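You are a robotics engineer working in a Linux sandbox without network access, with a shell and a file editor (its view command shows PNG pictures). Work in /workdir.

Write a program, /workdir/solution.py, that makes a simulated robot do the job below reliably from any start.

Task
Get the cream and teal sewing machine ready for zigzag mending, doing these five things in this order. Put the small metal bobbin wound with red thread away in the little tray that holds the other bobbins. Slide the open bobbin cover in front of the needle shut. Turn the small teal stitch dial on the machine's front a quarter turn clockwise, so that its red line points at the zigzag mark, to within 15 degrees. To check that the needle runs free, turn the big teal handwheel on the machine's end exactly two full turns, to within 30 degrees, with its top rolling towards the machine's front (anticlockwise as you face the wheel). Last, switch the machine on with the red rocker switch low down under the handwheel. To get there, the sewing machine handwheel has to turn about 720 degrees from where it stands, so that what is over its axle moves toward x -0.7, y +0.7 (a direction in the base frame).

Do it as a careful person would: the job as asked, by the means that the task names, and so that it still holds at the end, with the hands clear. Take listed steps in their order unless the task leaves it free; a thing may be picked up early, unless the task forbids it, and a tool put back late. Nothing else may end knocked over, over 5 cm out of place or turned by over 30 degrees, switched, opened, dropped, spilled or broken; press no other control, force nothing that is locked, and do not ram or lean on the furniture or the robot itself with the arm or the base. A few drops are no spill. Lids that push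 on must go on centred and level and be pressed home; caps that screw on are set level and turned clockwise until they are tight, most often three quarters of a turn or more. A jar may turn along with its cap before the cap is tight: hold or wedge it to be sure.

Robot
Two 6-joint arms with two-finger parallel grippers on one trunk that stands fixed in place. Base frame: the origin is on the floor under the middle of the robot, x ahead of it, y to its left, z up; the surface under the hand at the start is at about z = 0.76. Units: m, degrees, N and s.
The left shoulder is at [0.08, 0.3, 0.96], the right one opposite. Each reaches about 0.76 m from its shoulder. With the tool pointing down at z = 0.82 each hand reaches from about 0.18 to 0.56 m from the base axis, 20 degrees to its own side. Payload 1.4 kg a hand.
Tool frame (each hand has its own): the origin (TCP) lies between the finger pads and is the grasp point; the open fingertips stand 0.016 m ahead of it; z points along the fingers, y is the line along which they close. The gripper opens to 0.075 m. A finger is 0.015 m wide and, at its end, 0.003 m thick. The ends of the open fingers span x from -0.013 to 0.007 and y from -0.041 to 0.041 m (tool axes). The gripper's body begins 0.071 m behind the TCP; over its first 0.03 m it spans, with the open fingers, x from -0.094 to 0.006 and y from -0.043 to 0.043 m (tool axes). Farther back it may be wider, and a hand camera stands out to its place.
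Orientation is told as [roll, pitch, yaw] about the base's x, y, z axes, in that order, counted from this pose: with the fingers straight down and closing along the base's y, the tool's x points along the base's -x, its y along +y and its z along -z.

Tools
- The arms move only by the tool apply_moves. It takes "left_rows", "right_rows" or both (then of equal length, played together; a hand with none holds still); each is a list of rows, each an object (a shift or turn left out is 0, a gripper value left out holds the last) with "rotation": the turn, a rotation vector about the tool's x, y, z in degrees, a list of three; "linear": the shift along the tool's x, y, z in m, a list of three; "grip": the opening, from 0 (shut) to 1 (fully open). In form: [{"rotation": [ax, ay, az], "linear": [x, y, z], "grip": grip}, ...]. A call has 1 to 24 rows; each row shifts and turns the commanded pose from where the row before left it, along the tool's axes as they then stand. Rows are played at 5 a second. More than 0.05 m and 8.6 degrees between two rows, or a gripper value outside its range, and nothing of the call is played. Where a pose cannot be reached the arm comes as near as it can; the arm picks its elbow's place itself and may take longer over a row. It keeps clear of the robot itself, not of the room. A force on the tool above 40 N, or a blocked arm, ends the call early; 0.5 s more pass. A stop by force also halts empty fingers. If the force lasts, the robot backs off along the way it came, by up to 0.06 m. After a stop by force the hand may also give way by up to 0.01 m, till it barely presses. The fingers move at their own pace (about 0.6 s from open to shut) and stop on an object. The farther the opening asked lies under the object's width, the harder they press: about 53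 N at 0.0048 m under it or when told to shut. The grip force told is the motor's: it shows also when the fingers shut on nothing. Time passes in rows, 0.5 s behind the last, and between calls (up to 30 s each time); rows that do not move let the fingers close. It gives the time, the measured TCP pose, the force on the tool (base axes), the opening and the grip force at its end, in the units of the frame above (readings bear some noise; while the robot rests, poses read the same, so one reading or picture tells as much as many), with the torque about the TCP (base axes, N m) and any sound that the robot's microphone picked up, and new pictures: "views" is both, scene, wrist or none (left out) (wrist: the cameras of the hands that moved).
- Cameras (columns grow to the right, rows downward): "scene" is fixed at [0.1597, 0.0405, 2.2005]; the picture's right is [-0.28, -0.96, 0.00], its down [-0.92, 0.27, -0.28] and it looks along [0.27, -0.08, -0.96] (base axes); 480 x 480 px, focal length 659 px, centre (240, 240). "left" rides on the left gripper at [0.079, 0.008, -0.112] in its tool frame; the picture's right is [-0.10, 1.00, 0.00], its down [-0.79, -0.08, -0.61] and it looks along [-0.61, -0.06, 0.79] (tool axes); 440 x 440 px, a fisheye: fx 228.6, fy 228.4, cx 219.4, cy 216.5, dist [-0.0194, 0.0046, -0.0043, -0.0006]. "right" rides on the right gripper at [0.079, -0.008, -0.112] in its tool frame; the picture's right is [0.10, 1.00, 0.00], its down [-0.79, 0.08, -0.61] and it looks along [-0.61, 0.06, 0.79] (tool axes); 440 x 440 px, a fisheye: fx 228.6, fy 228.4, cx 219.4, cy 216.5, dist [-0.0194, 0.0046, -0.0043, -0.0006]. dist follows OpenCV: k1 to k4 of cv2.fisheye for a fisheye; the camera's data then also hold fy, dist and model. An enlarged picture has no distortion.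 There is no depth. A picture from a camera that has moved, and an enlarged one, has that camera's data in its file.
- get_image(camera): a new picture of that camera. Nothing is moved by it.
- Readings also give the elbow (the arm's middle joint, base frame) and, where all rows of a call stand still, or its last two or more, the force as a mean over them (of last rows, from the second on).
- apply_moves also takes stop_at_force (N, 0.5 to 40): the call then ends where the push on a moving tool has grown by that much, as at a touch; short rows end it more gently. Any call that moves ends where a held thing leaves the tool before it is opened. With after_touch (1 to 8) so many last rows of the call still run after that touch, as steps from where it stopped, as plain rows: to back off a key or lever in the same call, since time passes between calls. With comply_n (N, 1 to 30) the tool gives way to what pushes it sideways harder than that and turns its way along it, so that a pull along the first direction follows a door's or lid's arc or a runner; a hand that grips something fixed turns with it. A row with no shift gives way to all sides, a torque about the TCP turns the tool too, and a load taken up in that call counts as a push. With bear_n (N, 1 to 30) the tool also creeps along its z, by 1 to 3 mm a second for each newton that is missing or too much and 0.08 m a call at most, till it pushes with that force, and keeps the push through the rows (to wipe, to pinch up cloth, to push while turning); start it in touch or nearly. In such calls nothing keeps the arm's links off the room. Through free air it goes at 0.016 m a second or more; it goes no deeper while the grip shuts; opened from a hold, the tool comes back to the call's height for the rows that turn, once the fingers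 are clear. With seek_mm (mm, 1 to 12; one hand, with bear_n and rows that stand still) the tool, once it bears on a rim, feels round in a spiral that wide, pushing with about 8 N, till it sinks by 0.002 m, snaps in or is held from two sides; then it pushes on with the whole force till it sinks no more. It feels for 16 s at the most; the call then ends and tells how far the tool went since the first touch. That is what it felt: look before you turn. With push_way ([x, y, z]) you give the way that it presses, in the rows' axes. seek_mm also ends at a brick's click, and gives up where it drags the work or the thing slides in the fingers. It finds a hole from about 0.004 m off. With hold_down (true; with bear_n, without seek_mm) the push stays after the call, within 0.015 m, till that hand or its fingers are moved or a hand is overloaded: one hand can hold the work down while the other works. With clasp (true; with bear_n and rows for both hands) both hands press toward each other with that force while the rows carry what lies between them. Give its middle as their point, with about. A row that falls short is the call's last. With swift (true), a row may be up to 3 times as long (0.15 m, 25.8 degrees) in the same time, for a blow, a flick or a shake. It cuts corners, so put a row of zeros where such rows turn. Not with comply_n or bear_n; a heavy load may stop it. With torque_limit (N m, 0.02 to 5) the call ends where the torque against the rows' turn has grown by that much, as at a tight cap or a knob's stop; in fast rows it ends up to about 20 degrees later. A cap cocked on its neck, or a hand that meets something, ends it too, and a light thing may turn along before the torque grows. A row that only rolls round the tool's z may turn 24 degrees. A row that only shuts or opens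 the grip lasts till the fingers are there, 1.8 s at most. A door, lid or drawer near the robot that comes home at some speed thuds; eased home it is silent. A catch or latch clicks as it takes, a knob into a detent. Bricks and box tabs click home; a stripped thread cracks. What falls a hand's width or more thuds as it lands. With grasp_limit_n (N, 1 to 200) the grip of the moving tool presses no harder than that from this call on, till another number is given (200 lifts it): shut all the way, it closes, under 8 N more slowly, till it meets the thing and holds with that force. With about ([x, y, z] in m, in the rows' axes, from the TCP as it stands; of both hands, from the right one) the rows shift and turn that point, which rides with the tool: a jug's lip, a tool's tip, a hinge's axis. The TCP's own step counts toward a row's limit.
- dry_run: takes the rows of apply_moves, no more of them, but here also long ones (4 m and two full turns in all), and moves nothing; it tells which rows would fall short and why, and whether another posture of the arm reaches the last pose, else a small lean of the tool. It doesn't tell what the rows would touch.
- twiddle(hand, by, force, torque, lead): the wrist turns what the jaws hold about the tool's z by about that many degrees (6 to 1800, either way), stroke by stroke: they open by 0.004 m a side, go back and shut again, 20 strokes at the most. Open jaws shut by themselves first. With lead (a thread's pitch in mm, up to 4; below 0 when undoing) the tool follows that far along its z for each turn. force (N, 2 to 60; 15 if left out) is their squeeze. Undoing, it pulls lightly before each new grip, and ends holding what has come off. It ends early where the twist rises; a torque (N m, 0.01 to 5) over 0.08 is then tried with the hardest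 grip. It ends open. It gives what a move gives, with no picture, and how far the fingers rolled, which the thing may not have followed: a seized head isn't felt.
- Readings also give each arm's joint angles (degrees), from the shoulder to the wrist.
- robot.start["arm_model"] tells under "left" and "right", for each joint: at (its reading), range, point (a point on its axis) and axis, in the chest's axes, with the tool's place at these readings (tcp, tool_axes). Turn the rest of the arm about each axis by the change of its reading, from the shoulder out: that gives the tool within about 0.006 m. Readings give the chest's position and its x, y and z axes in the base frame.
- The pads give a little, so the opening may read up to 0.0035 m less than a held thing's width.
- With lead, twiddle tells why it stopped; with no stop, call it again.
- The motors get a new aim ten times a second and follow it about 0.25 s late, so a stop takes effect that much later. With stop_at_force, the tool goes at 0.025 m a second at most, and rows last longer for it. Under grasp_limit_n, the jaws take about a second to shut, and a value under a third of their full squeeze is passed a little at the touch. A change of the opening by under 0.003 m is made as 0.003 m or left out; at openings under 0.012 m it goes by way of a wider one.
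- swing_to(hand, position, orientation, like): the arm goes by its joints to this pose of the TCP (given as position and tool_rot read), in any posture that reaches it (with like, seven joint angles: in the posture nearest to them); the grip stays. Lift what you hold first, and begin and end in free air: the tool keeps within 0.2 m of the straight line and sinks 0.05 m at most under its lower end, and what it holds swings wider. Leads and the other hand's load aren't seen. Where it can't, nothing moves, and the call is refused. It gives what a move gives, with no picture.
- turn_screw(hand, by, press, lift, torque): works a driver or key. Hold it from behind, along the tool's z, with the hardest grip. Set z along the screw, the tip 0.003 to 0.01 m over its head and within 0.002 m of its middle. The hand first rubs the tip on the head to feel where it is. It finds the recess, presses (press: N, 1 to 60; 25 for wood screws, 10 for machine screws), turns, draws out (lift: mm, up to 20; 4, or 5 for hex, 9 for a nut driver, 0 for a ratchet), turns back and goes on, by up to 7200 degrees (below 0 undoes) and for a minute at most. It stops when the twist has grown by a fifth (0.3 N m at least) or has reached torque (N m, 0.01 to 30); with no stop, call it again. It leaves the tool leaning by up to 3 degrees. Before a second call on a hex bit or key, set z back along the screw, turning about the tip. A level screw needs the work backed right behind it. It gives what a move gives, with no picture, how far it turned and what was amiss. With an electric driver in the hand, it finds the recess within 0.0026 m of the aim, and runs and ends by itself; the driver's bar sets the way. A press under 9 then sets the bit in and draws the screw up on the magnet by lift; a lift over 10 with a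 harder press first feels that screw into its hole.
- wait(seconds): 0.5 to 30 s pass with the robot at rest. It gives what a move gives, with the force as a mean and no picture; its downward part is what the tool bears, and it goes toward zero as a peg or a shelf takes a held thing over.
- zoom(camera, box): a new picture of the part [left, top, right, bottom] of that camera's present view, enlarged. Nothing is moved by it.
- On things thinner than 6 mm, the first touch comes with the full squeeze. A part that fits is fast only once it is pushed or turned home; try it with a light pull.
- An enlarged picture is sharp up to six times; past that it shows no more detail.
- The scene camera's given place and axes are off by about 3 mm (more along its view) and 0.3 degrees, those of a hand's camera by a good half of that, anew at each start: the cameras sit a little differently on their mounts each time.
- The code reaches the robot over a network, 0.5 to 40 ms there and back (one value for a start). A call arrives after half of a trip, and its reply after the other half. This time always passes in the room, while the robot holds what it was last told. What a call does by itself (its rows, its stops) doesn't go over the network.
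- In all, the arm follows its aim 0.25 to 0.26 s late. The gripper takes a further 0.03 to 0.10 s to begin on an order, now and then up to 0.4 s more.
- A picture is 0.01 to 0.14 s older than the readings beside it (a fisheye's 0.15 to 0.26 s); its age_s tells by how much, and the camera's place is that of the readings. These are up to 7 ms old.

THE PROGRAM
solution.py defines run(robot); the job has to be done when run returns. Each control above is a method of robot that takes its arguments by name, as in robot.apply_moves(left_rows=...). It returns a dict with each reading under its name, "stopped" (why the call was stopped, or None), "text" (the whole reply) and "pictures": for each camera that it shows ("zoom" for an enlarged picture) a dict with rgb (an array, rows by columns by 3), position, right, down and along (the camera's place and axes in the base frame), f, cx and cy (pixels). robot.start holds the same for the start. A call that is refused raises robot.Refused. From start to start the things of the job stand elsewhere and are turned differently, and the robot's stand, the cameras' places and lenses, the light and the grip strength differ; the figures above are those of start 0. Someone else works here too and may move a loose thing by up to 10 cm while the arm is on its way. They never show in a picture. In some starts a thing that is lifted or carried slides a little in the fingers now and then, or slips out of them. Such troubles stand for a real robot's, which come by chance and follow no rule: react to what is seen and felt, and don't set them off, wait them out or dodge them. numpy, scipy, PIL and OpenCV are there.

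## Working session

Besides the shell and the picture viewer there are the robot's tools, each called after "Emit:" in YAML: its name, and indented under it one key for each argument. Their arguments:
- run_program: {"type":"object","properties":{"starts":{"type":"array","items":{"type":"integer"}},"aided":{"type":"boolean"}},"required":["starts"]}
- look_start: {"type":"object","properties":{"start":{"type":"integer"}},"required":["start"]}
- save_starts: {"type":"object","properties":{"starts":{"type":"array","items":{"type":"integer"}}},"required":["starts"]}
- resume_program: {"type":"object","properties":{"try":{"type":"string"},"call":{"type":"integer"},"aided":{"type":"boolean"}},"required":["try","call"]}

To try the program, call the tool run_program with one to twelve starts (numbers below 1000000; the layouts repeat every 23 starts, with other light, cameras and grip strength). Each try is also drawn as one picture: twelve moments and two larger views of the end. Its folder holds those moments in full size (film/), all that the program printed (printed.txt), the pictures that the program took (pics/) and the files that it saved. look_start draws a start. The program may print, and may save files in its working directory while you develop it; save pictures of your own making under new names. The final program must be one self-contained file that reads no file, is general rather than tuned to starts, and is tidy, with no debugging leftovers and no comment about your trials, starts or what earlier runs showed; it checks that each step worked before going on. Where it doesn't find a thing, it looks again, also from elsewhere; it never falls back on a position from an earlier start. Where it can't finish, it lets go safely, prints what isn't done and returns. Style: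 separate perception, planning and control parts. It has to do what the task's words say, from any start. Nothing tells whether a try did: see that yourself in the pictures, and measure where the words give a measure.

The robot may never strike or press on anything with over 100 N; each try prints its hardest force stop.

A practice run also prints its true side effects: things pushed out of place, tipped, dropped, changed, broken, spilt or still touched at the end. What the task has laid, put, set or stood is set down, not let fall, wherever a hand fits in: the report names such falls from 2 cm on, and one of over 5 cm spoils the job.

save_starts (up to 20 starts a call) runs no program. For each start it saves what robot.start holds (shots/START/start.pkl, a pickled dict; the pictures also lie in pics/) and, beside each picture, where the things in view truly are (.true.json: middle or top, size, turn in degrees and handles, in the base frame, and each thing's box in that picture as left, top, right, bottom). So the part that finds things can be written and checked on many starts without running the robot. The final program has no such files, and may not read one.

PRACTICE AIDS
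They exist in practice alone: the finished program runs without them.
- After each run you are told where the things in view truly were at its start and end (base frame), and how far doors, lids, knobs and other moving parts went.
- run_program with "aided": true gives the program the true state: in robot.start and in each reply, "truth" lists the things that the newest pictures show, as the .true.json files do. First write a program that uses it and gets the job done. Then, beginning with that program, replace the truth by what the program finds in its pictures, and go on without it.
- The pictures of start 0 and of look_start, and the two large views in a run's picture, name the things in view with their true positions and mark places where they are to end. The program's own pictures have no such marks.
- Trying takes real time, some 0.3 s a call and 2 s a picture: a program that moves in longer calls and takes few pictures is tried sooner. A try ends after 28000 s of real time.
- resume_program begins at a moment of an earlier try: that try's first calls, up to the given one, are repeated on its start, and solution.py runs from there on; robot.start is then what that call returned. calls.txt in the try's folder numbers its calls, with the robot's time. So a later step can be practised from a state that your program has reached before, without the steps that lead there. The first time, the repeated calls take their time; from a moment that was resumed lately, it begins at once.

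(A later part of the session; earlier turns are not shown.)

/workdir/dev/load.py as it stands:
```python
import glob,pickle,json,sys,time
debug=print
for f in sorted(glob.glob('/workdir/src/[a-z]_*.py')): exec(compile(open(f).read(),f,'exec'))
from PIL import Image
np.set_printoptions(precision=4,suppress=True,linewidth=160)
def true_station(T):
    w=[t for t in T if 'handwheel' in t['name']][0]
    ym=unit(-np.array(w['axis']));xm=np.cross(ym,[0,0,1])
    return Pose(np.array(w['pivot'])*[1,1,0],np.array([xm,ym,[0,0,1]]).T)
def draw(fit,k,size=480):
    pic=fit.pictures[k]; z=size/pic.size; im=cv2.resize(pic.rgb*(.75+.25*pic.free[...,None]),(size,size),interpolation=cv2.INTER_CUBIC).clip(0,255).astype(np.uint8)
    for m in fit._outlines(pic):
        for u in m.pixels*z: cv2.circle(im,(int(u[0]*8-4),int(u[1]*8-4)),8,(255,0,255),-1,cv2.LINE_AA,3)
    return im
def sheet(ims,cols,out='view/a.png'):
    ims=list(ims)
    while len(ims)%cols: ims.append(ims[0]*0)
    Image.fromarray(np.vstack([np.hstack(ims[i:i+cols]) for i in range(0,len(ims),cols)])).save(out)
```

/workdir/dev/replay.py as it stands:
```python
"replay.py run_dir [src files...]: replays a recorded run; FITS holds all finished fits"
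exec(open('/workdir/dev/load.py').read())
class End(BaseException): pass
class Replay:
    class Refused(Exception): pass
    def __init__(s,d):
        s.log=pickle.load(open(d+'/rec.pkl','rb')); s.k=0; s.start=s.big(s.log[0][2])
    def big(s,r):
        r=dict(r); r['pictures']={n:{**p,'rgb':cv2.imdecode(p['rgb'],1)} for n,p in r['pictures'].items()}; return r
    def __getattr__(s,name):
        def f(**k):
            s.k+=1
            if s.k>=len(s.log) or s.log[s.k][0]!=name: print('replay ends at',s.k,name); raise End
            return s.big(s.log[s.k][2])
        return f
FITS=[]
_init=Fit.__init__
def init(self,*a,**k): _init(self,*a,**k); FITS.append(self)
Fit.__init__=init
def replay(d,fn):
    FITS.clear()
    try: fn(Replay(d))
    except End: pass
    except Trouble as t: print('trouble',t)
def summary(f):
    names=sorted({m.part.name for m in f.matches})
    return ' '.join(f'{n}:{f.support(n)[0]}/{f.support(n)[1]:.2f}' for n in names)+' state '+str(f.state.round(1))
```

```bash
cd /workdir && cat src/d_planning.py
```

```text
# --------------------------------------------------------------------------------------
# Planning
# --------------------------------------------------------------------------------------

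JOINT_LOW = vec(-148, -88, 16, -88, 2, -118)
JOINT_HIGH = vec(173, 118, 175, 88, 178, 118)
LEVEL_TOOL = np.array([Z * -1, Y, X]).T
TIP = vec(0, 0, 0.016)
FULL_GAP = 0.075
STAND_OFF = 0.04
CAMERA, SIGHT_LINE = vec(0.079, 0, -0.112), unit((-0.31, 0, 0.95))
CAMERA_BALL = (0.088, 0, -0.125, 0.022)

OBSTACLES = {
    **MACHINE_BOXES,
    "desk": ((-0.47, -0.9, 0.0), (0.3, 1.0, DESK)),
    "small things": ((-0.47, -0.05, DESK), (-0.09, 0.7, DESK + 0.017)),
    "wall": ((0.17, -1.0, 0.0), (0.6, 1.2, 2.0)),
    "spools": ((-0.29, -0.3, DESK), (-0.21, -0.05, 0.814)),
    "pin cushion": ((-0.21, -0.3, DESK), (-0.02, -0.16, 0.803)),
    "clothes": ((-0.025, -0.4, DESK), (0.2, -0.088, 0.847)),
    "far end": ((-0.14, 0.44, DESK), (0.2, 0.7, 0.87)),
}


def aimed(azimuth, dip, roll=0.0):
    """Tool axes with the fingers pointing to an azimuth and dipped below the level."""
    return rot(Z * azimuth) @ rot(Y * dip) @ LEVEL_TOOL @ rot(Z * roll)


def tip_at(point, R):
    """The tool pose that puts the middle of the fingertips at a point."""
    return Pose(point - R @ TIP, R)


def line(start, end, step=0.01, turn=3.0):
    """Poses on the straight way from one pose to another, without the first."""
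    twist = start.twist_to(end)
    count = max(1, math.ceil(max(norm(twist[:3]) / step, norm(twist[3:]) / turn)))
    return [start.nudged(twist * k / count) for k in range(1, count + 1)]


def joint_line(start, end, step=4.0):
    count = max(1, math.ceil(np.abs(end - start).max() / step))
    return [start + (end - start) * k / count for k in range(1, count + 1)]


def joint_margin(q):
    """Degrees left to the nearest end of a joint's range."""
    return float(min((q - JOINT_LOW).min(), (JOINT_HIGH - q).min()))


class Chain:
    """The kinematics of one arm in the base frame; `sign` is 1 on the right, -1 on the left."""
    SHOULDER, UPPER, FORE, LINK = 0.02, 0.264, vec(0.245, 0, 0.06), 0.074
    HAND = vec(0.044, 0, 0.1663)

    def __init__(self, sign):
        self.sign, self.root = sign, vec(0.06, -0.3 * sign, 0.96)

    def links(self, q):
        """The elbow's and both wrist joints' places, and the tool's pose."""
        R = rot(Z * self.sign * q[0])
        place, places = self.root + R @ X * self.SHOULDER, []
        for turn, link in zip(q[1:4] - (90, 0, 0), (X * self.UPPER, self.FORE, X * self.LINK)):
            R = R @ rot(Y * turn)
            place = place + R @ link
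            places.append(place)
        R = R @ rot(Z * self.sign * (90 - q[4])) @ rot(X * self.sign * q[5]) @ LEVEL_TOOL
        return places, Pose(place + R @ self.HAND, R)

    def pose(self, q):
        return self.links(q)[1]

    def joints(self, pose):
        """The joint angles, elbow up, that give a pose; beyond the reach, a straight elbow."""
        wrist = pose(-self.HAND) - self.root
        heading = math.degrees(math.atan2(wrist[1], wrist[0]))
        R = rot(Z * -heading) @ pose.R @ LEVEL_TOOL.T
        pitch, yaw = math.atan2(-R[2, 0], R[0, 0]), math.asin(np.clip(R[1, 0], -1, 1))
        roll = math.atan2(-R[1, 2], R[1, 1])
        out = math.hypot(*wrist[:2]) - self.SHOULDER - self.LINK * math.cos(pitch)
        up = wrist[2] + self.LINK * math.sin(pitch)
        fore = norm(self.FORE)
        cosine = (out ** 2 + up ** 2 - self.UPPER ** 2 - fore ** 2) / (2 * self.UPPER * fore)
        cosine = np.clip(cosine, -1, 1)
        bend = math.acos(cosine)
        rise = math.atan2(up, out) + math.atan2(fore * math.sin(bend), self.UPPER + fore * cosine)
        elbow = bend + math.atan2(self.FORE[2], self.FORE[0])
        rise, elbow, pitch, yaw, roll = np.degrees([rise, elbow, pitch, yaw, roll])
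        return vec(self.sign * heading, 90 - rise, elbow, wrap(pitch + rise - elbow),
                   90 - self.sign * yaw, self.sign * roll)

    def jacobian(self, q):
        """The tool's twist for a degree of each joint."""
        here = self.pose(q)
        return np.array([here.twist_to(self.pose(q + 0.01 * e)) for e in np.eye(6)]).T / 0.01


def hand_balls(gap, tips):
    """Balls (x, y, z, radius) that cover the hand, with or without its fingertips."""
    half = gap / 2
    balls = [CAMERA_BALL, (0.045, 0, -0.14, 0.015), (-0.044, 0, -0.125, 0.037)]
    for side in (-1, 1):
        balls += [(x, side * 0.038, z, 0.005) for x in (-0.09, -0.044, 0.002)
                  for z in (-0.07, -0.1)]
        balls += [(x, side * (half + 0.008), z, 0.008) for x, z in
                  ((-0.084, -0.056), (-0.06, -0.04), (-0.04, -0.025), (0, -0.03), (0, -0.055))]
        if tips:
            balls += [(x, side * (half + 0.001), z, 0.002) for x, z in
                      ((-0.005, 0.014), (0.005, 0.014), (-0.021, 0.0), (0.005, -0.008))]
    return np.array(balls)


class Room:
    """Where the machine stands in the base frame, and the boxes to keep clear of."""

    def __init__(self, station):
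        self.station, self.boxes = station, dict(OBSTACLES)

    def clearance(self, chain, q, gap=FULL_GAP, tips=True, but=None):
        boxes = np.array([box for name, box in self.boxes.items() if name != but])
        (elbow, outer, wrist), tool = chain.links(q)
        balls = hand_balls(gap, tips)
        arm = [elbow + (outer - elbow) * share for share in (0, 0.25, 0.5, 0.75, 1)] + [wrist]
        centres = self.station.inverse(np.vstack([tool(balls[:, :3]), arm]))
        distances = box_distance(centres[:, None], boxes[:, 0], boxes[:, 1]).min(axis=1)
        return float(np.min(distances - np.r_[balls[:, 3], [0.04] * len(arm)]))

    def strain(self, chain, poses, space, **hand):
        """What it costs to work near the joints' ends or nearer than `space` to anything."""
        postures = [chain.joints(self.station @ pose) for pose in poses]
        margin = min(map(joint_margin, postures))
        if margin < 4:
            return np.inf
        least = min(self.clearance(chain, q, **hand) for q in postures)
        if least < 0.2 * space:
            return np.inf
        elbow = min(q[2] for q in postures) - JOINT_LOW[2]
        return 60 * (max(0, 1 - margin / 15) ** 2 + max(0, 1 - elbow / 30) ** 2
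                     + 2 * max(0, 1 - least / space) ** 2)

    def path(self, chain, start, goal, gap, margin=0.035):
        """Postures from one to another, by a detour if the direct way comes near anything."""
        def detours(q):
            tool, front = chain.pose(q), self.station.R @ -X
            shifts = (0.06 * Z, -0.06 * tool.R @ Z, 0.12 * Z - 0.06 * tool.R @ Z,
                      0.08 * Z + 0.12 * front, 0.2 * Z + 0.1 * front)
            options = [chain.joints(tool.shifted(shift)) for shift in shifts]
            return [[]] + [[option] for option in options if joint_margin(option) > 2]

        def length(stops):
            return np.abs(np.diff(stops, axis=0)).max(axis=1).sum()

        ends = [(chain.pose(q)(TIP), self.clearance(chain, q, gap)) for q in (start, goal)]

        def shortfall(q):
            """How far the clearance falls under the margin, or what the ends leave of it."""
            tip = chain.pose(q)(TIP)
            needed = min(margin, *(free + 0.25 * norm(tip - end) for end, free in ends))
            return needed - self.clearance(chain, q, gap)

        routes = [[start, *up, *down, goal] for up in detours(start) for down in detours(goal)]
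        best = (0.4 * margin, None)
        for stops in sorted(routes, key=length):
            path = sum((joint_line(a, b) for a, b in zip(stops, stops[1:])), [])
            worst = max(map(shortfall, path))
            if worst < 0.004:
                return path
            best = min(best, (worst, path), key=lambda option: option[0])
        return best[1]


def ranked(options, cost):
    """The options of finite cost, the cheapest first."""
    costs = [cost(option) for option in options]
    return [options[k] for k in np.argsort(costs) if np.isfinite(costs[k])]


def distinct(poses, apart, most=4):
    """The first poses that are turned well apart from each other."""
    kept = []
    for pose in poses:
        if len(kept) < most and all(norm(other.twist_to(pose)[3:]) > apart for other in kept):
            kept.append(pose)
    return kept


def angle_between(a, b):
    return math.degrees(math.acos(np.clip(unit(a) @ unit(b), -1, 1)))


def viewpoints(room, chain, joints, focus, facing, distance=0.2):
    """Hand poses from which the camera sees a point from about one side, the best first."""
    def cost(pose):
        slant = angle_between(-facing, pose.R @ SIGHT_LINE)
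        way = np.abs(chain.joints(room.station @ pose) - joints).max()
        return np.inf if slant > 55 else slant + 0.1 * way + room.strain(chain, [pose], 0.05)

    turns = itertools.product(range(-60, 91, 15), range(-15, 91, 15), range(-90, 91, 45))
    views = [Pose(focus - R @ (CAMERA + distance * SIGHT_LINE), R)
             for R in itertools.starmap(aimed, turns)]
    return distinct(ranked(views, cost), 28)


def push_approach(pose, way):
    """The poses that lead up to a push: where to look from, and where the run-up begins."""
    return pose.shifted(0.03 * Z - STAND_OFF * way), pose.shifted(-0.022 * way)


def pushing_poses(room, chain, point, way, travel, but=None):
    """Hand poses that set the shut fingertips on a point to push it, the best first."""
    def cost(pose):
        slant = angle_between(way, pose.R @ Z)
        if slant > 66:
            return np.inf
        stages = [*push_approach(pose, way), pose, pose.shifted(way * (travel + 0.004))]
        return slant + room.strain(chain, stages, 0.025, gap=0, tips=False, but=but)

    heading = round(math.degrees(math.atan2(way[1], way[0])))
    turns = itertools.product(range(heading - 65, heading + 66, 5), range(0, 51, 5),
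                              range(-105, 106, 15))
    poses = [Pose(point - R @ leading_corner(R, way), R) for R in itertools.starmap(aimed, turns)]
    return distinct(ranked(poses, cost), 15)


def leading_corner(R, way):
    """The point of the fingertips' edge that is foremost along a way, in tool axes."""
    return TIP + X * 0.006 * np.clip(5 * way @ R @ X, -1, 1)


def pinch_at(foot, R):
    """The tool pose that has a small thing between the pads, the fingertips just off its floor."""
    lowest = min((R @ (TIP + X * x))[2] for x in (-0.006, 0.006))
    return Pose(vec(*(foot - R @ Z * 0.01)[:2], foot[2] + 0.002 - lowest), R)


def pinching_axes(room, chain, foot, goal, tray, gap):
    """Tool axes for carrying the bobbin upright from its foot to a goal, the best first."""
    tips = [TIP + (x, side * (gap / 2 + 0.004), 0) for x in (-0.01, 0.008) for side in (-1, 1)]

    def cost(pose):
        stages = [pinch_at(place + Z * up, pose.R) for place in (foot, goal) for up in (0, 0.06)]
        beyond = np.abs(tray.inverse(stages[0](tips)))[:, :2] - TRAY_HALF
        cameras = tray.inverse([stage(CAMERA_BALL[:3]) for stage in stages])
        headroom = box_distance(cameras, (*-TRAY_HALF, 0), (*TRAY_HALF, DESK + 0.017)).min()
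        cramped = (max(0, 1 - beyond.max(axis=1).min() / 0.008)
                   + 2 * max(0, 1 - (headroom - CAMERA_BALL[3]) / 0.015))
        return (0.5 * angle_between(pose.R @ Z, -Z) + 40 * cramped
                + room.strain(chain, stages, 0.025, gap=gap, tips=False, but="small things"))

    turns = itertools.product(range(-120, 151, 10), range(40, 91, 5))
    poses = ranked([Pose(R=R) for R in itertools.starmap(aimed, turns)], cost)
    return [pose.R for pose in distinct(poses, 15)]


@dataclass(eq=False)
class KnobGrip:
    """A pinch across a knob, tilted off its axis, and the angles between which it can turn."""
    knob: Knob
    tilt: float
    first: float = 0.0
    last: float = 0.0

    def pose(self, angle, off=0.0):
        """The hand's pose at an angle, drawn off the knob by some way along its axis."""
        inward, pad = self.knob.inward, vec(-0.002, 0, 0.004)
        R = np.array([-Z, np.cross(Z, inward), inward]).T @ rot(Y * -self.tilt)
        ahead = max(inward @ R @ (TIP + X * x - pad) for x in (-0.006, 0.006))
        centre = self.knob.face + inward * (self.knob.height - 0.005 - ahead - off)
        return self.turned(Pose(centre - R @ pad, R), angle)

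    def turned(self, pose, angle):
        return pose.turned_about(self.knob.face, self.knob.axis * angle)


def knob_grips(room, chain, knob, wanted=100):
    """Ways to pinch a knob with their costs; long strokes, small tilts and ease cost least."""
    options, angles = [], np.arange(-200, 201, 5)
    for tilt in range(-30, 71, 10):
        grip = KnobGrip(knob, tilt)
        costs = [room.strain(chain, [grip.pose(angle), grip.pose(angle, STAND_OFF)], 0.02,
                             tips=False, but=knob.name) for angle in angles]
        for first, last in itertools.combinations(range(len(angles)), 2):
            span, worst = angles[last] - angles[first], max(costs[first:last + 1])
            if 20 <= span <= wanted and worst < 60:
                options.append((0.3 * abs(tilt) + 0.4 * worst - span,
                                replace(grip, first=angles[first], last=angles[last])))
    best = {}
    for cost, grip in sorted(options, key=lambda option: option[0]):
        best.setdefault(grip.tilt, (cost, grip))
    return list(best.values())
```

```bash
cd /workdir && cat src/e_control.py
```

```text
# --------------------------------------------------------------------------------------
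# Control
# --------------------------------------------------------------------------------------

FINGERS_DOWN = np.diag([-1.0, 1.0, -1.0])
JOINT_LAG = vec(0.15, 0.6, 0.45, 0.4, 0.18, 0.28)
JOINT_STIFFNESS = vec(80, 80, 80, 15, 15, 15)
LINK_GIVE = 0.0003
MOST_PUSH = 28.0
LOST = (0.01,) * 3 + (3.5,) * 3


class Trouble(Exception):
    """A step can't go on as planned."""


class Rig:
    """The robot, its latest readings, and where the machine stands in its base frame."""

    def __init__(self, robot):
        self.robot, self.reading, self.room = robot, robot.start, Room(Pose())
        self.clicks = 0
        self.gains = {name: colour_gains(data) for name, data in robot.start["pictures"].items()}
        self.arms = [Arm(self, "left", -1), Arm(self, "right", 1)]

    def call(self, control, **arguments):
        try:
            return getattr(self.robot, control)(**arguments)
        except self.robot.Refused as refusal:
            raise Trouble(f"the robot refused {control}: {refusal}") from refusal

    def move(self, control, **arguments):
        self.reading = self.call(control, **arguments)
        self.clicks += "click" in str(self.reading.get("heard"))
        return self.reading["stopped"]

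    def arms_by(self, point):
        """The arms, the one nearer to a point first."""
        return sorted(self.arms, key=lambda arm: norm(arm.chain.root - self.room.station(point)))

    def make_way_for(self, arm):
        for other in self.arms:
            if other is not arm:
                other.park()

    def picture(self, camera, carrier=None, box=None):
        if box is None:
            data, grain = self.call("get_image", camera=camera)["pictures"][camera], 1.0
        else:
            data, grain = self.call("zoom", camera=camera, box=box)["pictures"]["zoom"], 1.5
        return Picture(data, self.gains[camera], carrier, grain)


class Arm:
    """One arm. Poses are true ones in the machine frame: the readings plus `error`."""

    def __init__(self, rig, name, sign):
        self.rig, self.name, self.chain = rig, name, Chain(sign)
        self.aim = self.joints
        self.rest = self.chain.joints(Pose((0.3, -0.38 * sign, 1.04), aimed(0, 60)))
        self.error, self.sighted, self.view = np.zeros(6), None, []
        self.lens = Picture(rig.reading["pictures"][name], carrier=self.reported)
        self.mount_error = mount_error(self.lens, self.gap)

    def read(self, what):
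        return self.rig.reading[f"{self.name}_{what}"]

    @property
    def reported(self):
        turn = Rotation.from_euler("xyz", self.read("tool_rot"), degrees=True).as_matrix()
        return Pose(self.read("position"), turn @ FINGERS_DOWN)

    @property
    def joints(self):
        return np.delete(np.array(self.read("joint angles"), float), 2)

    @property
    def gap(self):
        return self.read("finger_gap")

    @property
    def pose(self):
        return (self.rig.room.station.inverse @ self.reported).nudged(self.error)

    @property
    def tip(self):
        return self.pose(TIP)

    def posture(self, pose):
        """The joint readings at which the hand has this pose."""
        wanted = self.rig.room.station @ pose.nudged(-self.error)
        q = np.clip(self.chain.joints(wanted), JOINT_LOW + 1, JOINT_HIGH - 1)
        if norm(self.chain.pose(q).p - wanted.p) > 0.015:
            raise Trouble(f"the {self.name} arm doesn't reach that far")
        return q

    def play(self, aims, grip=None, rest=1, **options):
        """Commands joint angles, a row each; tells whether the robot stopped it early."""
        rows, poses = [], [self.chain.pose(q) for q in [self.aim, *aims]]
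        for start, end in zip(poses, poses[1:]):
            steps = [start] + line(start, end, 0.045, 8.0)
            for step in (a.inverse @ b for a, b in zip(steps, steps[1:])):
                rows.append({"linear": step.p.tolist(), "rotation": rotvec(step.R).tolist()})
        rows += [{"linear": [0, 0, 0]} for _ in range(rest)]
        if grip is not None:
            rows[0]["grip"] = float(np.clip(grip / FULL_GAP, 0, 1))
        for k in range(0, len(rows), 24):
            if self.rig.move("apply_moves", **{f"{self.name}_rows": rows[k:k + 24]}, **options):
                self.aim = self.joints
                return True
        self.aim = ([self.aim] + list(aims))[-1]
        return False

    def follow(self, path, **options):
        """Runs through postures, each joint's command leading by what its friction takes."""
        aims, last = [], self.joints
        lead = np.clip(self.aim - last, -JOINT_LAG, JOINT_LAG)
        for q in path:
            lead = np.clip(lead + 5 * (q - last), -JOINT_LAG, JOINT_LAG)
            aims.append(q + lead)
            last = q
        return self.play(aims, **options)

    def trace(self, poses, **options):
        if self.follow([self.posture(pose) for pose in poses], **options):
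            raise Trouble(f"the {self.name} hand met something")

    def settle(self, pose, tolerance=0.0012, tries=4):
        """Takes up what the joints still lack of a pose."""
        target = self.posture(pose)
        for _ in range(tries):
            if norm(self.tip - pose(TIP)) < tolerance:
                break
            lack, lead = target - self.joints, self.aim - self.joints
            way = np.sign(lack)
            aim = target + way * np.clip(way * lead, 0.7 * JOINT_LAG, 3 * JOINT_LAG + 1)
            if self.play([np.where(np.abs(lack) > 0.07, aim, self.aim)]):
                raise Trouble(f"the {self.name} hand met something")

    def glide(self, pose, step=0.01, tolerance=0.0012, **options):
        """Moves the hand along a straight line through free air."""
        self.trace(line(self.pose, pose, step), **options)
        self.settle(pose, tolerance)

    def travel(self, pose, gap=None):
        """Moves the hand to a pose, round whatever is in the way, and sets the gap as it leaves."""
        path = self.rig.room.path(self.chain, self.joints, self.posture(pose),
                                  self.gap if gap is None else gap)
        if path is None:
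            raise Trouble(f"no free way for the {self.name} arm")
        if self.follow(path, grip=gap):
            raise Trouble(f"the {self.name} arm met something")
        slack = 2 * JOINT_LAG + 0.5
        self.aim = np.clip(self.aim, self.joints - slack, self.joints + slack)

    def park(self):
        if np.abs(self.joints - self.rest).max() > 10:
            rest = self.rig.room.station.inverse @ self.chain.pose(self.rest)
            self.travel(rest.nudged(self.error))

    def grip(self, gap, **options):
        self.play([], grip=gap, **options)

    def look(self, focus, half=75):
        """Takes the hand camera's whole view, and an enlarged one round a point."""
        boxes = None, self.lens.box_round(self.pose, focus, half)
        self.view = [self.rig.picture(self.name, self.reported, box) for box in boxes]
        for picture in self.view:
            picture.mount = self.mount_error @ picture.mount
            picture.hide_hand(self.gap)
        return self.view

    @property
    def carrier(self):
        """The hand as believed, the less surely the farther it went since it last sighted."""
        way = np.inf if self.sighted is None else np.abs(self.joints - self.sighted).max()
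        return Thing([], self.pose, tuple(np.multiply(LOST, min(1.0, 0.2 + way / 80))))

    def learn(self, fit):
        """Takes the hand's true pose from a fit."""
        self.error = (self.rig.room.station.inverse @ self.reported).twist_to(fit.pose(fit.carrier))
        self.sighted = self.joints

    def sight(self, focus, names=(), things=(), half=75):
        """Looks at the machine and corrects the hand's pose; None if the parts aren't found."""
        fit = Fit(self.look(focus, half), self.carrier, [make_machine(), *things])
        doubt = min(1.0, max(body.slack[0] for body in fit.bodies) / LOST[0])
        fit.search(round(30 * doubt) + 4)
        if not fit.sees(*names):
            return None
        self.learn(fit)
        return fit

    def inspect(self, focus, facing, measure, what):
        """Looks from one place after another until a measurement comes of it."""
        for pose in viewpoints(self.rig.room, self.chain, self.joints, focus, facing):
            self.travel(pose)
            result = measure()
            if result is not None:
                return result
        raise Trouble(f"can't make out {what}")

    def find_bearings(self):
        """Makes the first sighting from where much of the machine is in view."""
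        if self.sighted is None:
            focus = vec(-0.06, np.clip(self.pose.p[1], 0.06, 0.3), 0.9)
            self.inspect(focus, unit((-1, 0, 0.5)), lambda: self.sight(focus, ["head", "dial"]),
                         "the machine")

    def line_up(self, pose, focus, names, things=()):
        """Settles at a pose by sight, looking again after any larger correction."""
        for _ in range(3):
            fit = self.sight(focus, names, things)
            if fit is None:
                raise Trouble(f"lost sight of the {names[0]}")
            miss = norm(self.tip - pose(TIP))
            self.glide(pose)
            if miss < 0.008:
                return fit
        raise Trouble(f"can't line up with the {names[0]}")

    def press(self, pose, force, lead, pace):
        """Aims the joints past a pose by what it takes for the fingertips to exert a force."""
        q = self.posture(pose.shifted(LINK_GIVE * force))
        force = self.rig.room.station.R @ force
        jacobian = self.chain.jacobian(q)
        torques = (np.degrees(jacobian[:3].T @ force)
                   + jacobian[3:].T @ np.cross(self.chain.pose(q).R @ TIP, force))
        aim = q + lead + np.degrees(torques / JOINT_STIFFNESS)
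        return self.play(joint_line(self.aim, aim, pace), rest=2)

    def run_up(self, pose, way):
        """Nears a pose in steps, so that each joint's lead settles to what its friction takes."""
        self.trace([pose.shifted(way * (way @ (self.tip - pose(TIP)) + 0.003))])
        for along in np.linspace(way @ (self.tip - pose(TIP)), -0.003, 6)[1:]:
            if self.play([self.aim + self.posture(pose.shifted(way * along)) - self.joints]):
                raise Trouble(f"the {self.name} hand met something")
            debug('  R', ((self.tip - pose(TIP)) * 1e3).round(1), (self.aim - self.joints).round(1))

    def push(self, pose, way, travel, surplus):
        """Pushes along a way, harder while it sticks, up to a click or `surplus` N at its end."""
        force, limit, clicks = 0.0, MOST_PUSH, self.rig.clicks
        self.run_up(pose, way)
        gone, lead = way @ (self.tip - pose(TIP)), self.aim - self.joints
        for _ in range(60):
            if self.rig.clicks > clicks or force >= limit or gone > travel + 0.008:
                break
            before, step = gone, 0.004 if 0 < gone < travel - 0.01 else 0.002
            if self.press(pose.shifted(way * (gone + step)), way * force, lead, 0.3):
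                break
            gone = way @ (self.tip - pose(TIP)) - LINK_GIVE * force
            debug('  N', round(force,1), ((self.tip - pose(TIP)) * 1e3).round(1))
            if gone > travel - 0.004:
                limit = min(limit, force + surplus)
            stuck = np.clip(1 - (gone - before) / step, -1, 1)
            force = max(0.0, force + stuck * (1.2 + 0.15 * force))
        self.press(pose.shifted(way * (gone - 0.008)), way * 0.0, 0.0, 1.0)
```

```bash
cd /workdir && cat src/f_job.py
```

```text
# --------------------------------------------------------------------------------------
# The job
# --------------------------------------------------------------------------------------

class Step:
    """A part of the job. `do` may be called again after trouble, and ends with its own check."""
    title = ""

    def __init__(self, rig):
        self.rig, self.arm = rig, None

    def use(self, arm):
        self.rig.make_way_for(arm)
        self.arm = arm

    def choose(self, point, plan, attempt):
        """One of the options that `plan` gives the nearest arm that has any, by turns."""
        for arm in self.rig.arms_by(point):
            options = plan(self.rig.room, arm.chain)
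            if options:
                self.use(arm)
                return options[attempt % len(options)]
        raise Trouble("it is out of reach")


class PushStep(Step):
    """A step that pushes a part of the machine with the shut fingertips."""

    def __init__(self, rig):
        super().__init__(rig)
        self.way_out = None

    def poke(self, pose, way, travel, surplus, name, things=()):
        arm, point = self.arm, pose(TIP)
        stand_off, start = push_approach(pose, way)
        arm.travel(stand_off, 0)
        self.way_out = stand_off
        arm.line_up(stand_off, point, [name], things)
        arm.glide(start, tolerance=0.002)
        arm.line_up(start, point, [name], things)
        arm.push(pose, way, travel, surplus)
        arm.trace(line(arm.pose, start))
        self.let_go()

    def let_go(self):
        if self.way_out:
            self.arm.trace(line(self.arm.pose, self.way_out))
            self.way_out = None


class StowBobbin(Step):
    title = "put the red bobbin in the tray"
    SEARCH = [(-0.22, 0.28), (-0.2, 0.12), (-0.22, 0.45), (-0.34, 0.28), (-0.34, 0.1), (-0.2, -0.05)]
    GAP, HOVER, CARRY = 0.04, 0.05, 0.035

    def __init__(self, rig):
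        super().__init__(rig)
        self.tray = self.foot = self.taken_at = None

    def find_bobbin(self, near, within):
        """The bobbin's foot in the arm's latest view, or None."""
        arm = self.arm
        foot = locate_bobbin(arm.view, arm.pose, near, within)
        if foot is None and self.foot is not None:
            foot = locate_toppled_bobbin(arm.view[0], arm.pose, self.foot, 0.15)
        debug(' bobbin', foot if foot is None else (foot * 1e3).round(1), (arm.error[:3] * 1e3).round(1), arm.error[3:].round(1))
        return foot

    def search(self):
        """Looks over the desk, from place to place, until it has seen the tray and the bobbin."""
        tray = foot = None
        places = [vec(x, y, DESK) for x, y in self.SEARCH]
        for focus in places if self.foot is None else [self.foot] + places:
            self.use(self.rig.arms_by(focus)[0])
            arm = self.arm
            arm.find_bearings()
            for pose in viewpoints(self.rig.room, arm.chain, arm.joints, focus,
                                   unit((-0.5, 0, 1)), 0.22)[:2]:
                arm.travel(pose, FULL_GAP)
                arm.sight(focus, half=100)
                tray = tray or locate_tray(arm.view, arm.pose)
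                foot = self.find_bobbin(focus, 0.3) if foot is None else foot
                if tray and foot is not None:
                    self.tray, self.foot = tray, foot
                    return
        raise Trouble("can't find the bobbin" if tray else "can't find the tray")

    def stowed(self):
        return np.all(np.abs(self.tray.inverse(self.foot)[:2]) < TRAY_INNER_HALF - 0.004)

    def sight_tray(self, focus, slack=0.0015, half=75):
        tray = make_tray(self.tray, slack)
        fit = self.arm.sight(focus, ["tray"], [tray], half)
        if fit:
            self.tray = fit.pose(tray)
        return fit

    def measure_spot(self):
        if not self.sight_tray(self.tray(Z * TRAY_FLOOR), 0.004, 100):
            return None
        spot, room = free_spot(self.arm.view[-1], self.arm.pose, self.tray)
        debug(' spot', (spot * 1e3).round(1), round(room * 1e3, 1), (self.tray.p * 1e3).round(1))
        return spot + Z * TRAY_FLOOR if room > BOBBIN_RADIUS + 0.003 else None

    def close_in(self, R, height, tolerance):
        """Brings the fingers by sight to a height over the bobbin."""
        arm = self.arm
        arm.glide(pinch_at(self.foot + Z * height, R))
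        for _ in range(3):
            arm.sight(self.foot, things=[make_tray(self.tray, 0.0015)], half=60)
            foot = self.find_bobbin(self.foot * (1, 1, 0) + Z * DESK, 0.03)
            if foot is None or norm(foot - self.foot) > 0.03:
                raise Trouble("the bobbin is no longer where it was")
            self.foot, pose = foot, pinch_at(foot + Z * height, R)
            miss = norm(arm.tip - pose(TIP))
            arm.glide(pose)
            if miss < tolerance:
                return
        raise Trouble("can't line up with the bobbin")

    def pick(self, R):
        arm = self.arm
        arm.travel(pinch_at(self.foot + Z * self.HOVER, R), self.GAP)
        self.close_in(R, self.HOVER, 0.015)
        self.close_in(R, 0.012, 0.004)
        arm.glide(pinch_at(self.foot, R), 0.005)
        arm.grip(0, grasp_limit_n=25)
        self.taken_at = arm.pose
        debug(' gap', arm.gap, ((arm.tip - pinch_at(self.foot, R)(TIP)) * 1e3).round(1))
        self.check_hold()

    def check_hold(self):
        if not 0.007 < self.arm.gap < 2 * BOBBIN_RADIUS + 0.004:
            raise Trouble("the bobbin isn't between the fingers")

    def place(self, spot):
        """Carries the bobbin just over the tray's rim, and sets it on the floor."""
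        arm = self.arm

        def holding_at(foot):
            return self.taken_at.shifted(foot - self.foot)

        arm.glide(holding_at(self.foot + Z * self.CARRY), 0.005, 0.003)
        for _ in range(3):
            above = holding_at(self.tray(spot * (1, 1, 0)) + Z * (DESK + self.CARRY))
            arm.glide(above)
            self.check_hold()
            if not self.sight_tray(self.tray(spot)):
                raise Trouble("the tray is no longer where it was")
            miss = (arm.tip - holding_at(self.tray(spot))(TIP))
            debug(' over', (miss * 1e3).round(1), arm.gap)
            if norm(miss[:2]) < 0.004:
                break
        goal = self.tray(spot)
        arm.glide(holding_at(goal + Z * 0.012), 0.005)
        arm.glide(holding_at(goal + Z * 0.002), 0.003)
        arm.trace(line(arm.pose, holding_at(goal - Z * 0.001), 0.002))
        debug(' down', ((arm.tip - holding_at(goal)(TIP)) * 1e3).round(1), arm.gap)
        self.foot = goal
        self.release()

    def release(self):
        arm, self.taken_at = self.arm, None
        arm.grip(max(arm.gap + 0.007, 2 * BOBBIN_RADIUS + 0.005), rest=3)
        arm.trace(line(arm.pose, arm.pose.shifted(Z * self.HOVER), 0.006))

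    def do(self, attempt):
        self.search()
        if self.stowed():
            return
        spot = self.arm.inspect(self.tray(Z * TRAY_FLOOR), Z, self.measure_spot,
                                "a free place in the tray")
        R = self.choose(self.foot, lambda room, chain: pinching_axes(
            room, chain, self.foot, self.tray(spot), self.tray, self.GAP), attempt // 2)
        self.arm.find_bearings()
        self.pick(R)
        self.place(spot)
        self.search()
        if not self.stowed():
            raise Trouble("the bobbin isn't in the tray")

    def let_go(self):
        arm = self.arm
        if self.taken_at and arm.gap > 0.007:
            above = self.taken_at.shifted(Z * self.CARRY)
            arm.glide(Pose(vec(*arm.pose.p[:2], above.p[2]), above.R), tolerance=0.003)
            arm.glide(above, tolerance=0.003)
            arm.glide(self.taken_at, 0.004, 0.002)
        if arm:
            self.release()


class ShutCover(PushStep):
    title = "slide the bobbin cover shut"

    def measure(self):
        cover = make_cover(COVER_TRAVEL / 2, COVER_TRAVEL / 2)
        fit = self.arm.sight(TAB_SHUT - X * COVER_TRAVEL / 3, ["tab"], [cover], 85)
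        debug(' cover', fit and round(-fit.pose(cover).p[0] * 1e3, 1), fit and fit.support("plate"))
        return -fit.pose(cover).p[0] if fit and fit.sees("plate") else None

    def opening(self):
        return self.arm.inspect(TAB_SHUT, unit((-1, 0, 1.2)), self.measure, "the cover")

    def do(self, attempt):
        self.use(self.rig.arms_by(TAB_SHUT)[0])
        opening = max(self.opening(), 0.0)
        point = TAB_SHUT - X * opening
        pose = self.choose(point, lambda room, chain: pushing_poses(
            room, chain, point, X, opening, "cover"), attempt // 2)
        self.poke(pose, X, opening, 5 + 10 * attempt, "tab", [make_cover(opening, 0.001)])
        if self.opening() > 0.002:
            raise Trouble("the cover isn't quite shut")


class TurnKnob(Step):
    """Turns a knob in strokes, and keeps count of its angle by the mark on its face."""
    BATCH = 240.0

    def __init__(self, rig, title, knob, goal, tolerance, from_top):
        super().__init__(rig)
        self.title, self.knob, self.goal, self.tolerance = title, knob, goal, tolerance
        self.grip, self.mark = None, 0.0 if from_top else None
        self.turned = self.uncounted = 0.0

    def read_mark(self):
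        fit = self.arm.sight(self.knob.face, [self.knob.name])
        return fit and mark_angle(fit.pictures[-1], self.arm.pose, self.knob)

    def count(self):
        mark = self.arm.inspect(self.knob.face, -self.knob.inward, self.read_mark,
                                f"the mark on the {self.knob.name}")
        if self.mark is not None:
            self.turned += self.uncounted / 2 + wrap(mark - self.mark - self.uncounted / 2)
        debug('count', round(self.turned, 1), round(self.uncounted, 1), self.rig.reading['clock'])
        self.mark, self.uncounted = mark, 0.0

    def take_hold(self, angle):
        arm, knob, stand_off = self.arm, self.knob, self.grip.pose(angle, STAND_OFF)
        arm.travel(stand_off, FULL_GAP)
        arm.line_up(stand_off, knob.face, [knob.name])
        arm.glide(self.grip.pose(angle), tolerance=0.002)
        before = arm.tip
        arm.grip(0, grasp_limit_n=25)
        debug(' hold', arm.gap, ((before - self.grip.pose(angle)(TIP)) * 1e3).round(1), ((arm.tip - before) * 1e3).round(1))
        if abs(arm.gap - knob.width) > 0.005:
            raise Trouble(f"the fingers missed the {knob.name}")

    def stroke(self, size):
        """Turns in short steps, each from where the knob holds the hand."""
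        arm, first, steps = self.arm, self.arm.pose, math.ceil(abs(size) / 16)
        self.uncounted += size
        for k in range(1, steps + 1):
            step = size * k / steps - first.twist_to(arm.pose)[3:] @ self.knob.axis
            arm.trace([self.grip.turned(arm.pose, step * share) for share in (1 / 3, 2 / 3, 1)])

    def turn(self, lack):
        """Turns by what is lacking if one stroke does that, or else by a countable part of it."""
        grip, span = self.grip, self.grip.last - self.grip.first
        by = lack if abs(lack) <= span else min(0.85 * lack, self.BATCH)
        strokes = math.ceil(abs(by) / span)
        size = by / strokes
        for _ in range(strokes):
            self.take_hold((grip.first + grip.last - size) / 2)
            self.stroke(size)
            self.let_go()

    def do(self, attempt):
        options = [(cost, arm, grip) for arm in self.rig.arms
                   for cost, grip in knob_grips(self.rig.room, arm.chain, self.knob)]
        if not options:
            raise Trouble(f"the {self.knob.name} is out of reach")
        options.sort(key=lambda option: option[0])
        _, arm, self.grip = options[attempt // 2 % len(options)]
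        debug(arm.name, self.grip.tilt, self.grip.first, self.grip.last)
        self.use(arm)
        self.count()
        for _ in range(8):
            lack = self.goal - self.turned
            if abs(lack) < self.tolerance:
                return
            self.turn(lack)
            self.count()
        raise Trouble(f"the {self.knob.name} doesn't follow the hand")

    def let_go(self):
        """Opens, and leaves the knob along its axis so as not to drag it round."""
        arm = self.arm
        if arm:
            arm.grip(FULL_GAP)
            if norm(arm.tip - self.knob.face) < STAND_OFF:
                arm.trace(line(arm.pose, arm.pose.shifted(-self.knob.inward * STAND_OFF)))


class SwitchOn(PushStep):
    title = "switch the machine on"

    def measure(self):
        arm = self.arm
        fit = arm.sight(np.mean(DISPLAY, axis=0), ["dial"], half=50)
        return fit and display_lit(fit.pictures[-1], arm.pose)

    def is_on(self):
        return self.arm.inspect(np.mean(DISPLAY, axis=0), -X, self.measure, "the display")

    def do(self, attempt):
        pose = self.choose(SWITCH_TOP, lambda room, chain: pushing_poses(
            room, chain, SWITCH_TOP, Y, 0), attempt // 2)
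        if attempt and self.is_on():
            return
        self.poke(pose, Y, 0.002, MOST_PUSH, "switch")
        if not self.is_on():
            raise Trouble("the display stays dark")


def find_machine(rig):
    """The machine's pose, from the first view that shows it well enough."""
    def views():
        yield Picture(rig.robot.start["pictures"]["scene"], rig.gains["scene"])
        for arm in rig.arms:
            lookout = Pose(arm.chain.root + (0.2, -0.08 * arm.chain.sign, 0.35), aimed(0, 65))
            arm.follow(joint_line(arm.joints, arm.chain.joints(lookout)))
        for camera in ("scene", "left", "right"):
            yield rig.picture(camera)

    for arm in rig.arms:
        arm.trace(line(arm.pose, arm.pose.shifted(0.08 * Z), 0.025))
    for picture in views():
        station = locate_machine([picture], guess_machine(picture))
        if station:
            return station
    raise Trouble("can't find the sewing machine")


def carry_out(step, attempts=6):
    """Tries a step until its check passes; gives the last trouble if it never does."""
    for attempt in range(attempts):
        try:
            step.do(attempt)
            debug('done', step.title, step.rig.reading['clock'])
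            return None
        except Trouble as trouble:
            print(f"Trying to {step.title}: {trouble}.")
            last = trouble
        with contextlib.suppress(Trouble):
            step.let_go()
    return last


def run(robot):
    rig = Rig(robot)
    steps = [StowBobbin(rig), ShutCover(rig),
             TurnKnob(rig, "set the dial to zigzag", DIAL, 90, 7, from_top=True),
             TurnKnob(rig, "turn the handwheel twice round", WHEEL, 720, 12, from_top=False),
             SwitchOn(rig)]
    try:
        rig.room = Room(find_machine(rig))
        while steps and not carry_out(steps[0]):
            steps.pop(0)
        for arm in rig.arms:
            arm.park()
    except Trouble as trouble:
        print(f"Stopped: {trouble}.")
    print("Not done: " + "; ".join(step.title for step in steps) + "." if steps else "All done.")
```

```bash
cd /workdir && ls runs | tail -12; cat runs/017_start43/printed.txt | head -20; grep -n -E "hold|count|done|Trying" runs/017_start43/log.txt | head -60; cat dev/x_rec.py; cat dev/r3.py
```

```text
014_start1
015_start1
015_start3
016_start25
016_start26
016_start32
017_start23
017_start28
017_start30
017_start31
017_start35
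017_start43
STOP 229 stopped in row 2 (right hand): the force on the tool passed its limit at 40 N (the readings are from after the stop); the commanded pose is now the measured one
Trying to turn the handwheel twice round: the right hand met something.
Trying to switch the machine on: the display stays dark.
All done.
9:  57 done put the red bobbin in the tray 75.0
40: 104 done slide the bobbin cover shut 143.5
42: 107 count 0.6 0.0 147.7
43: 116  hold 0.0388 [ 0.3 -0.7 -0.7] [ 0.6  0.3 -2.2]
45: 127 count 89.0 89.4 173.7
46: 127 done set the dial to zigzag 173.7
48: 133 count 0.0 0.0 189.1
49: 140  hold 0.071 [ 0.1 -0.2  1.2] [-0.5  0.1 -0.4]
50: 160  hold 0.0716 [-0.   0.   2.3] [ 0.2 -0.   0.1]
51: 178  hold 0.0712 [1.5 0.4 0.1] [-1.2  0.  -1.2]
52: 188 count 254.0 240.0 255.2
53: 205  hold 0.0713 [-0.   1.7  0.6] [-0.   0.1  0.3]
55: 229 Trying to turn the handwheel twice round: the right hand met something.
57: 234 count 361.3 80.0 303.4
58: 244  hold 0.071 [-0.9  1.3 -0. ] [-0.1 -0.1  0.1]
59: 258  hold 0.0718 [-1.2  1.   1.1] [0.4 0.1 0.1]
60: 272  hold 0.0712 [ 0.7 -0.1  1.7] [-1.2  0.6 -1.8]
61: 282 count 601.9 240.0 362.7
62: 292  hold 0.0714 [-0.8  1.5 -0.2] [ 0.1 -0.  -0.5]
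63: 307  hold 0.0715 [0.2 1.5 0.5] [-1.   0.3 -1.3]
64: 316 count 707.4 100.4 401.5
65: 323  hold 0.0718 [-0.6  1.  -1. ] [0.5 0.1 1.3]
66: 329 count 720.0 12.6 415.0
67: 329 done turn the handwheel twice round 415.0
88: 376 Trying to switch the machine on: the display stays dark.
106: 426 done switch the machine on 542.2
107: 428 All done.

import pickle
np.set_printoptions(precision=4, suppress=True, linewidth=160)
LOG=[]
def debug(*a): LOG.append(' '.join(map(str,a)))
_print=print
def print(*a): debug(*a); _print(*a)
class Recorder:
    def __init__(s,robot): s._r=robot; s.start=robot.start; s.Refused=robot.Refused; s.log=[]
    def __getattr__(s,name):
        def f(**k):
            r=getattr(s._r,name)(**k); s.log.append((name,k,r))
            if r.get('stopped'): print('STOP',len(s.log),r['stopped'])
            if name=='apply_moves' and r.get('heard'): debug('HEARD',len(s.log),r['heard'])
            return r
        return f
    def save(s):
        open('log.txt','w').write('\n'.join(LOG)+'\n')
        def small(r):
            r=dict(r); r['pictures']={n:{**p,'rgb':cv2.imencode('.png',np.asarray(p['rgb'],np.uint8))[1]} for n,p in r.get('pictures',{}).items()}; return r
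        pickle.dump([('start',{},small(s.start))]+[(n,k,small(r)) for n,k,r in s.log],open('rec.pkl','wb'))
main=run
def run(robot):
    import traceback
    rec=Recorder(robot)
    global debug
    debug=lambda *a: LOG.append('%4d '%len(rec.log)+' '.join(map(str,a)))
    try: main(rec)
    except Exception: print(traceback.format_exc()[-900:])
    finally: rec.save()
"r3.py run_dir last_call [calls to draw...] : replays with the run's own solution.py"
import sys
src=open(sys.argv[1]+'/solution.py').read().split('\nimport pickle\n')[0]
exec(open('/workdir/dev/load.py').read().replace("for f in sorted","exec(src)\nfor f in [] and sorted"))
exec(open('/workdir/dev/replay.py').read().replace("exec(open('/workdir/dev/load.py').read())",""))
import io,contextlib
R=Replay(sys.argv[1]); R.log=R.log[:int(sys.argv[2].split(':')[-1])+1]; lo=int(sys.argv[2].split(':')[0]) if ':' in sys.argv[2] else 0; _i=Fit.__init__
def init2(self,*a,**k): _i(self,*a,**k); self.call=R.k
Fit.__init__=init2
with contextlib.redirect_stdout(io.StringIO()):
    try: run(R)
    except End: pass
last={}
for k,f in enumerate(FITS):
    if any(f.carrier.slack[3:]) and f.call>=lo: last[f.call]=f
print('replayed',R.k,'of',len(R.log))
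if len(sys.argv)<4:
    for c,f in last.items(): print(c,R.log[c-2][2].get('clock'),summary(f))
ims=[]
for k in sys.argv[3:]: ims+=[draw(last[int(k)],j,440) for j in range(len(last[int(k)].pictures))]
if ims: sheet(ims,4)
```

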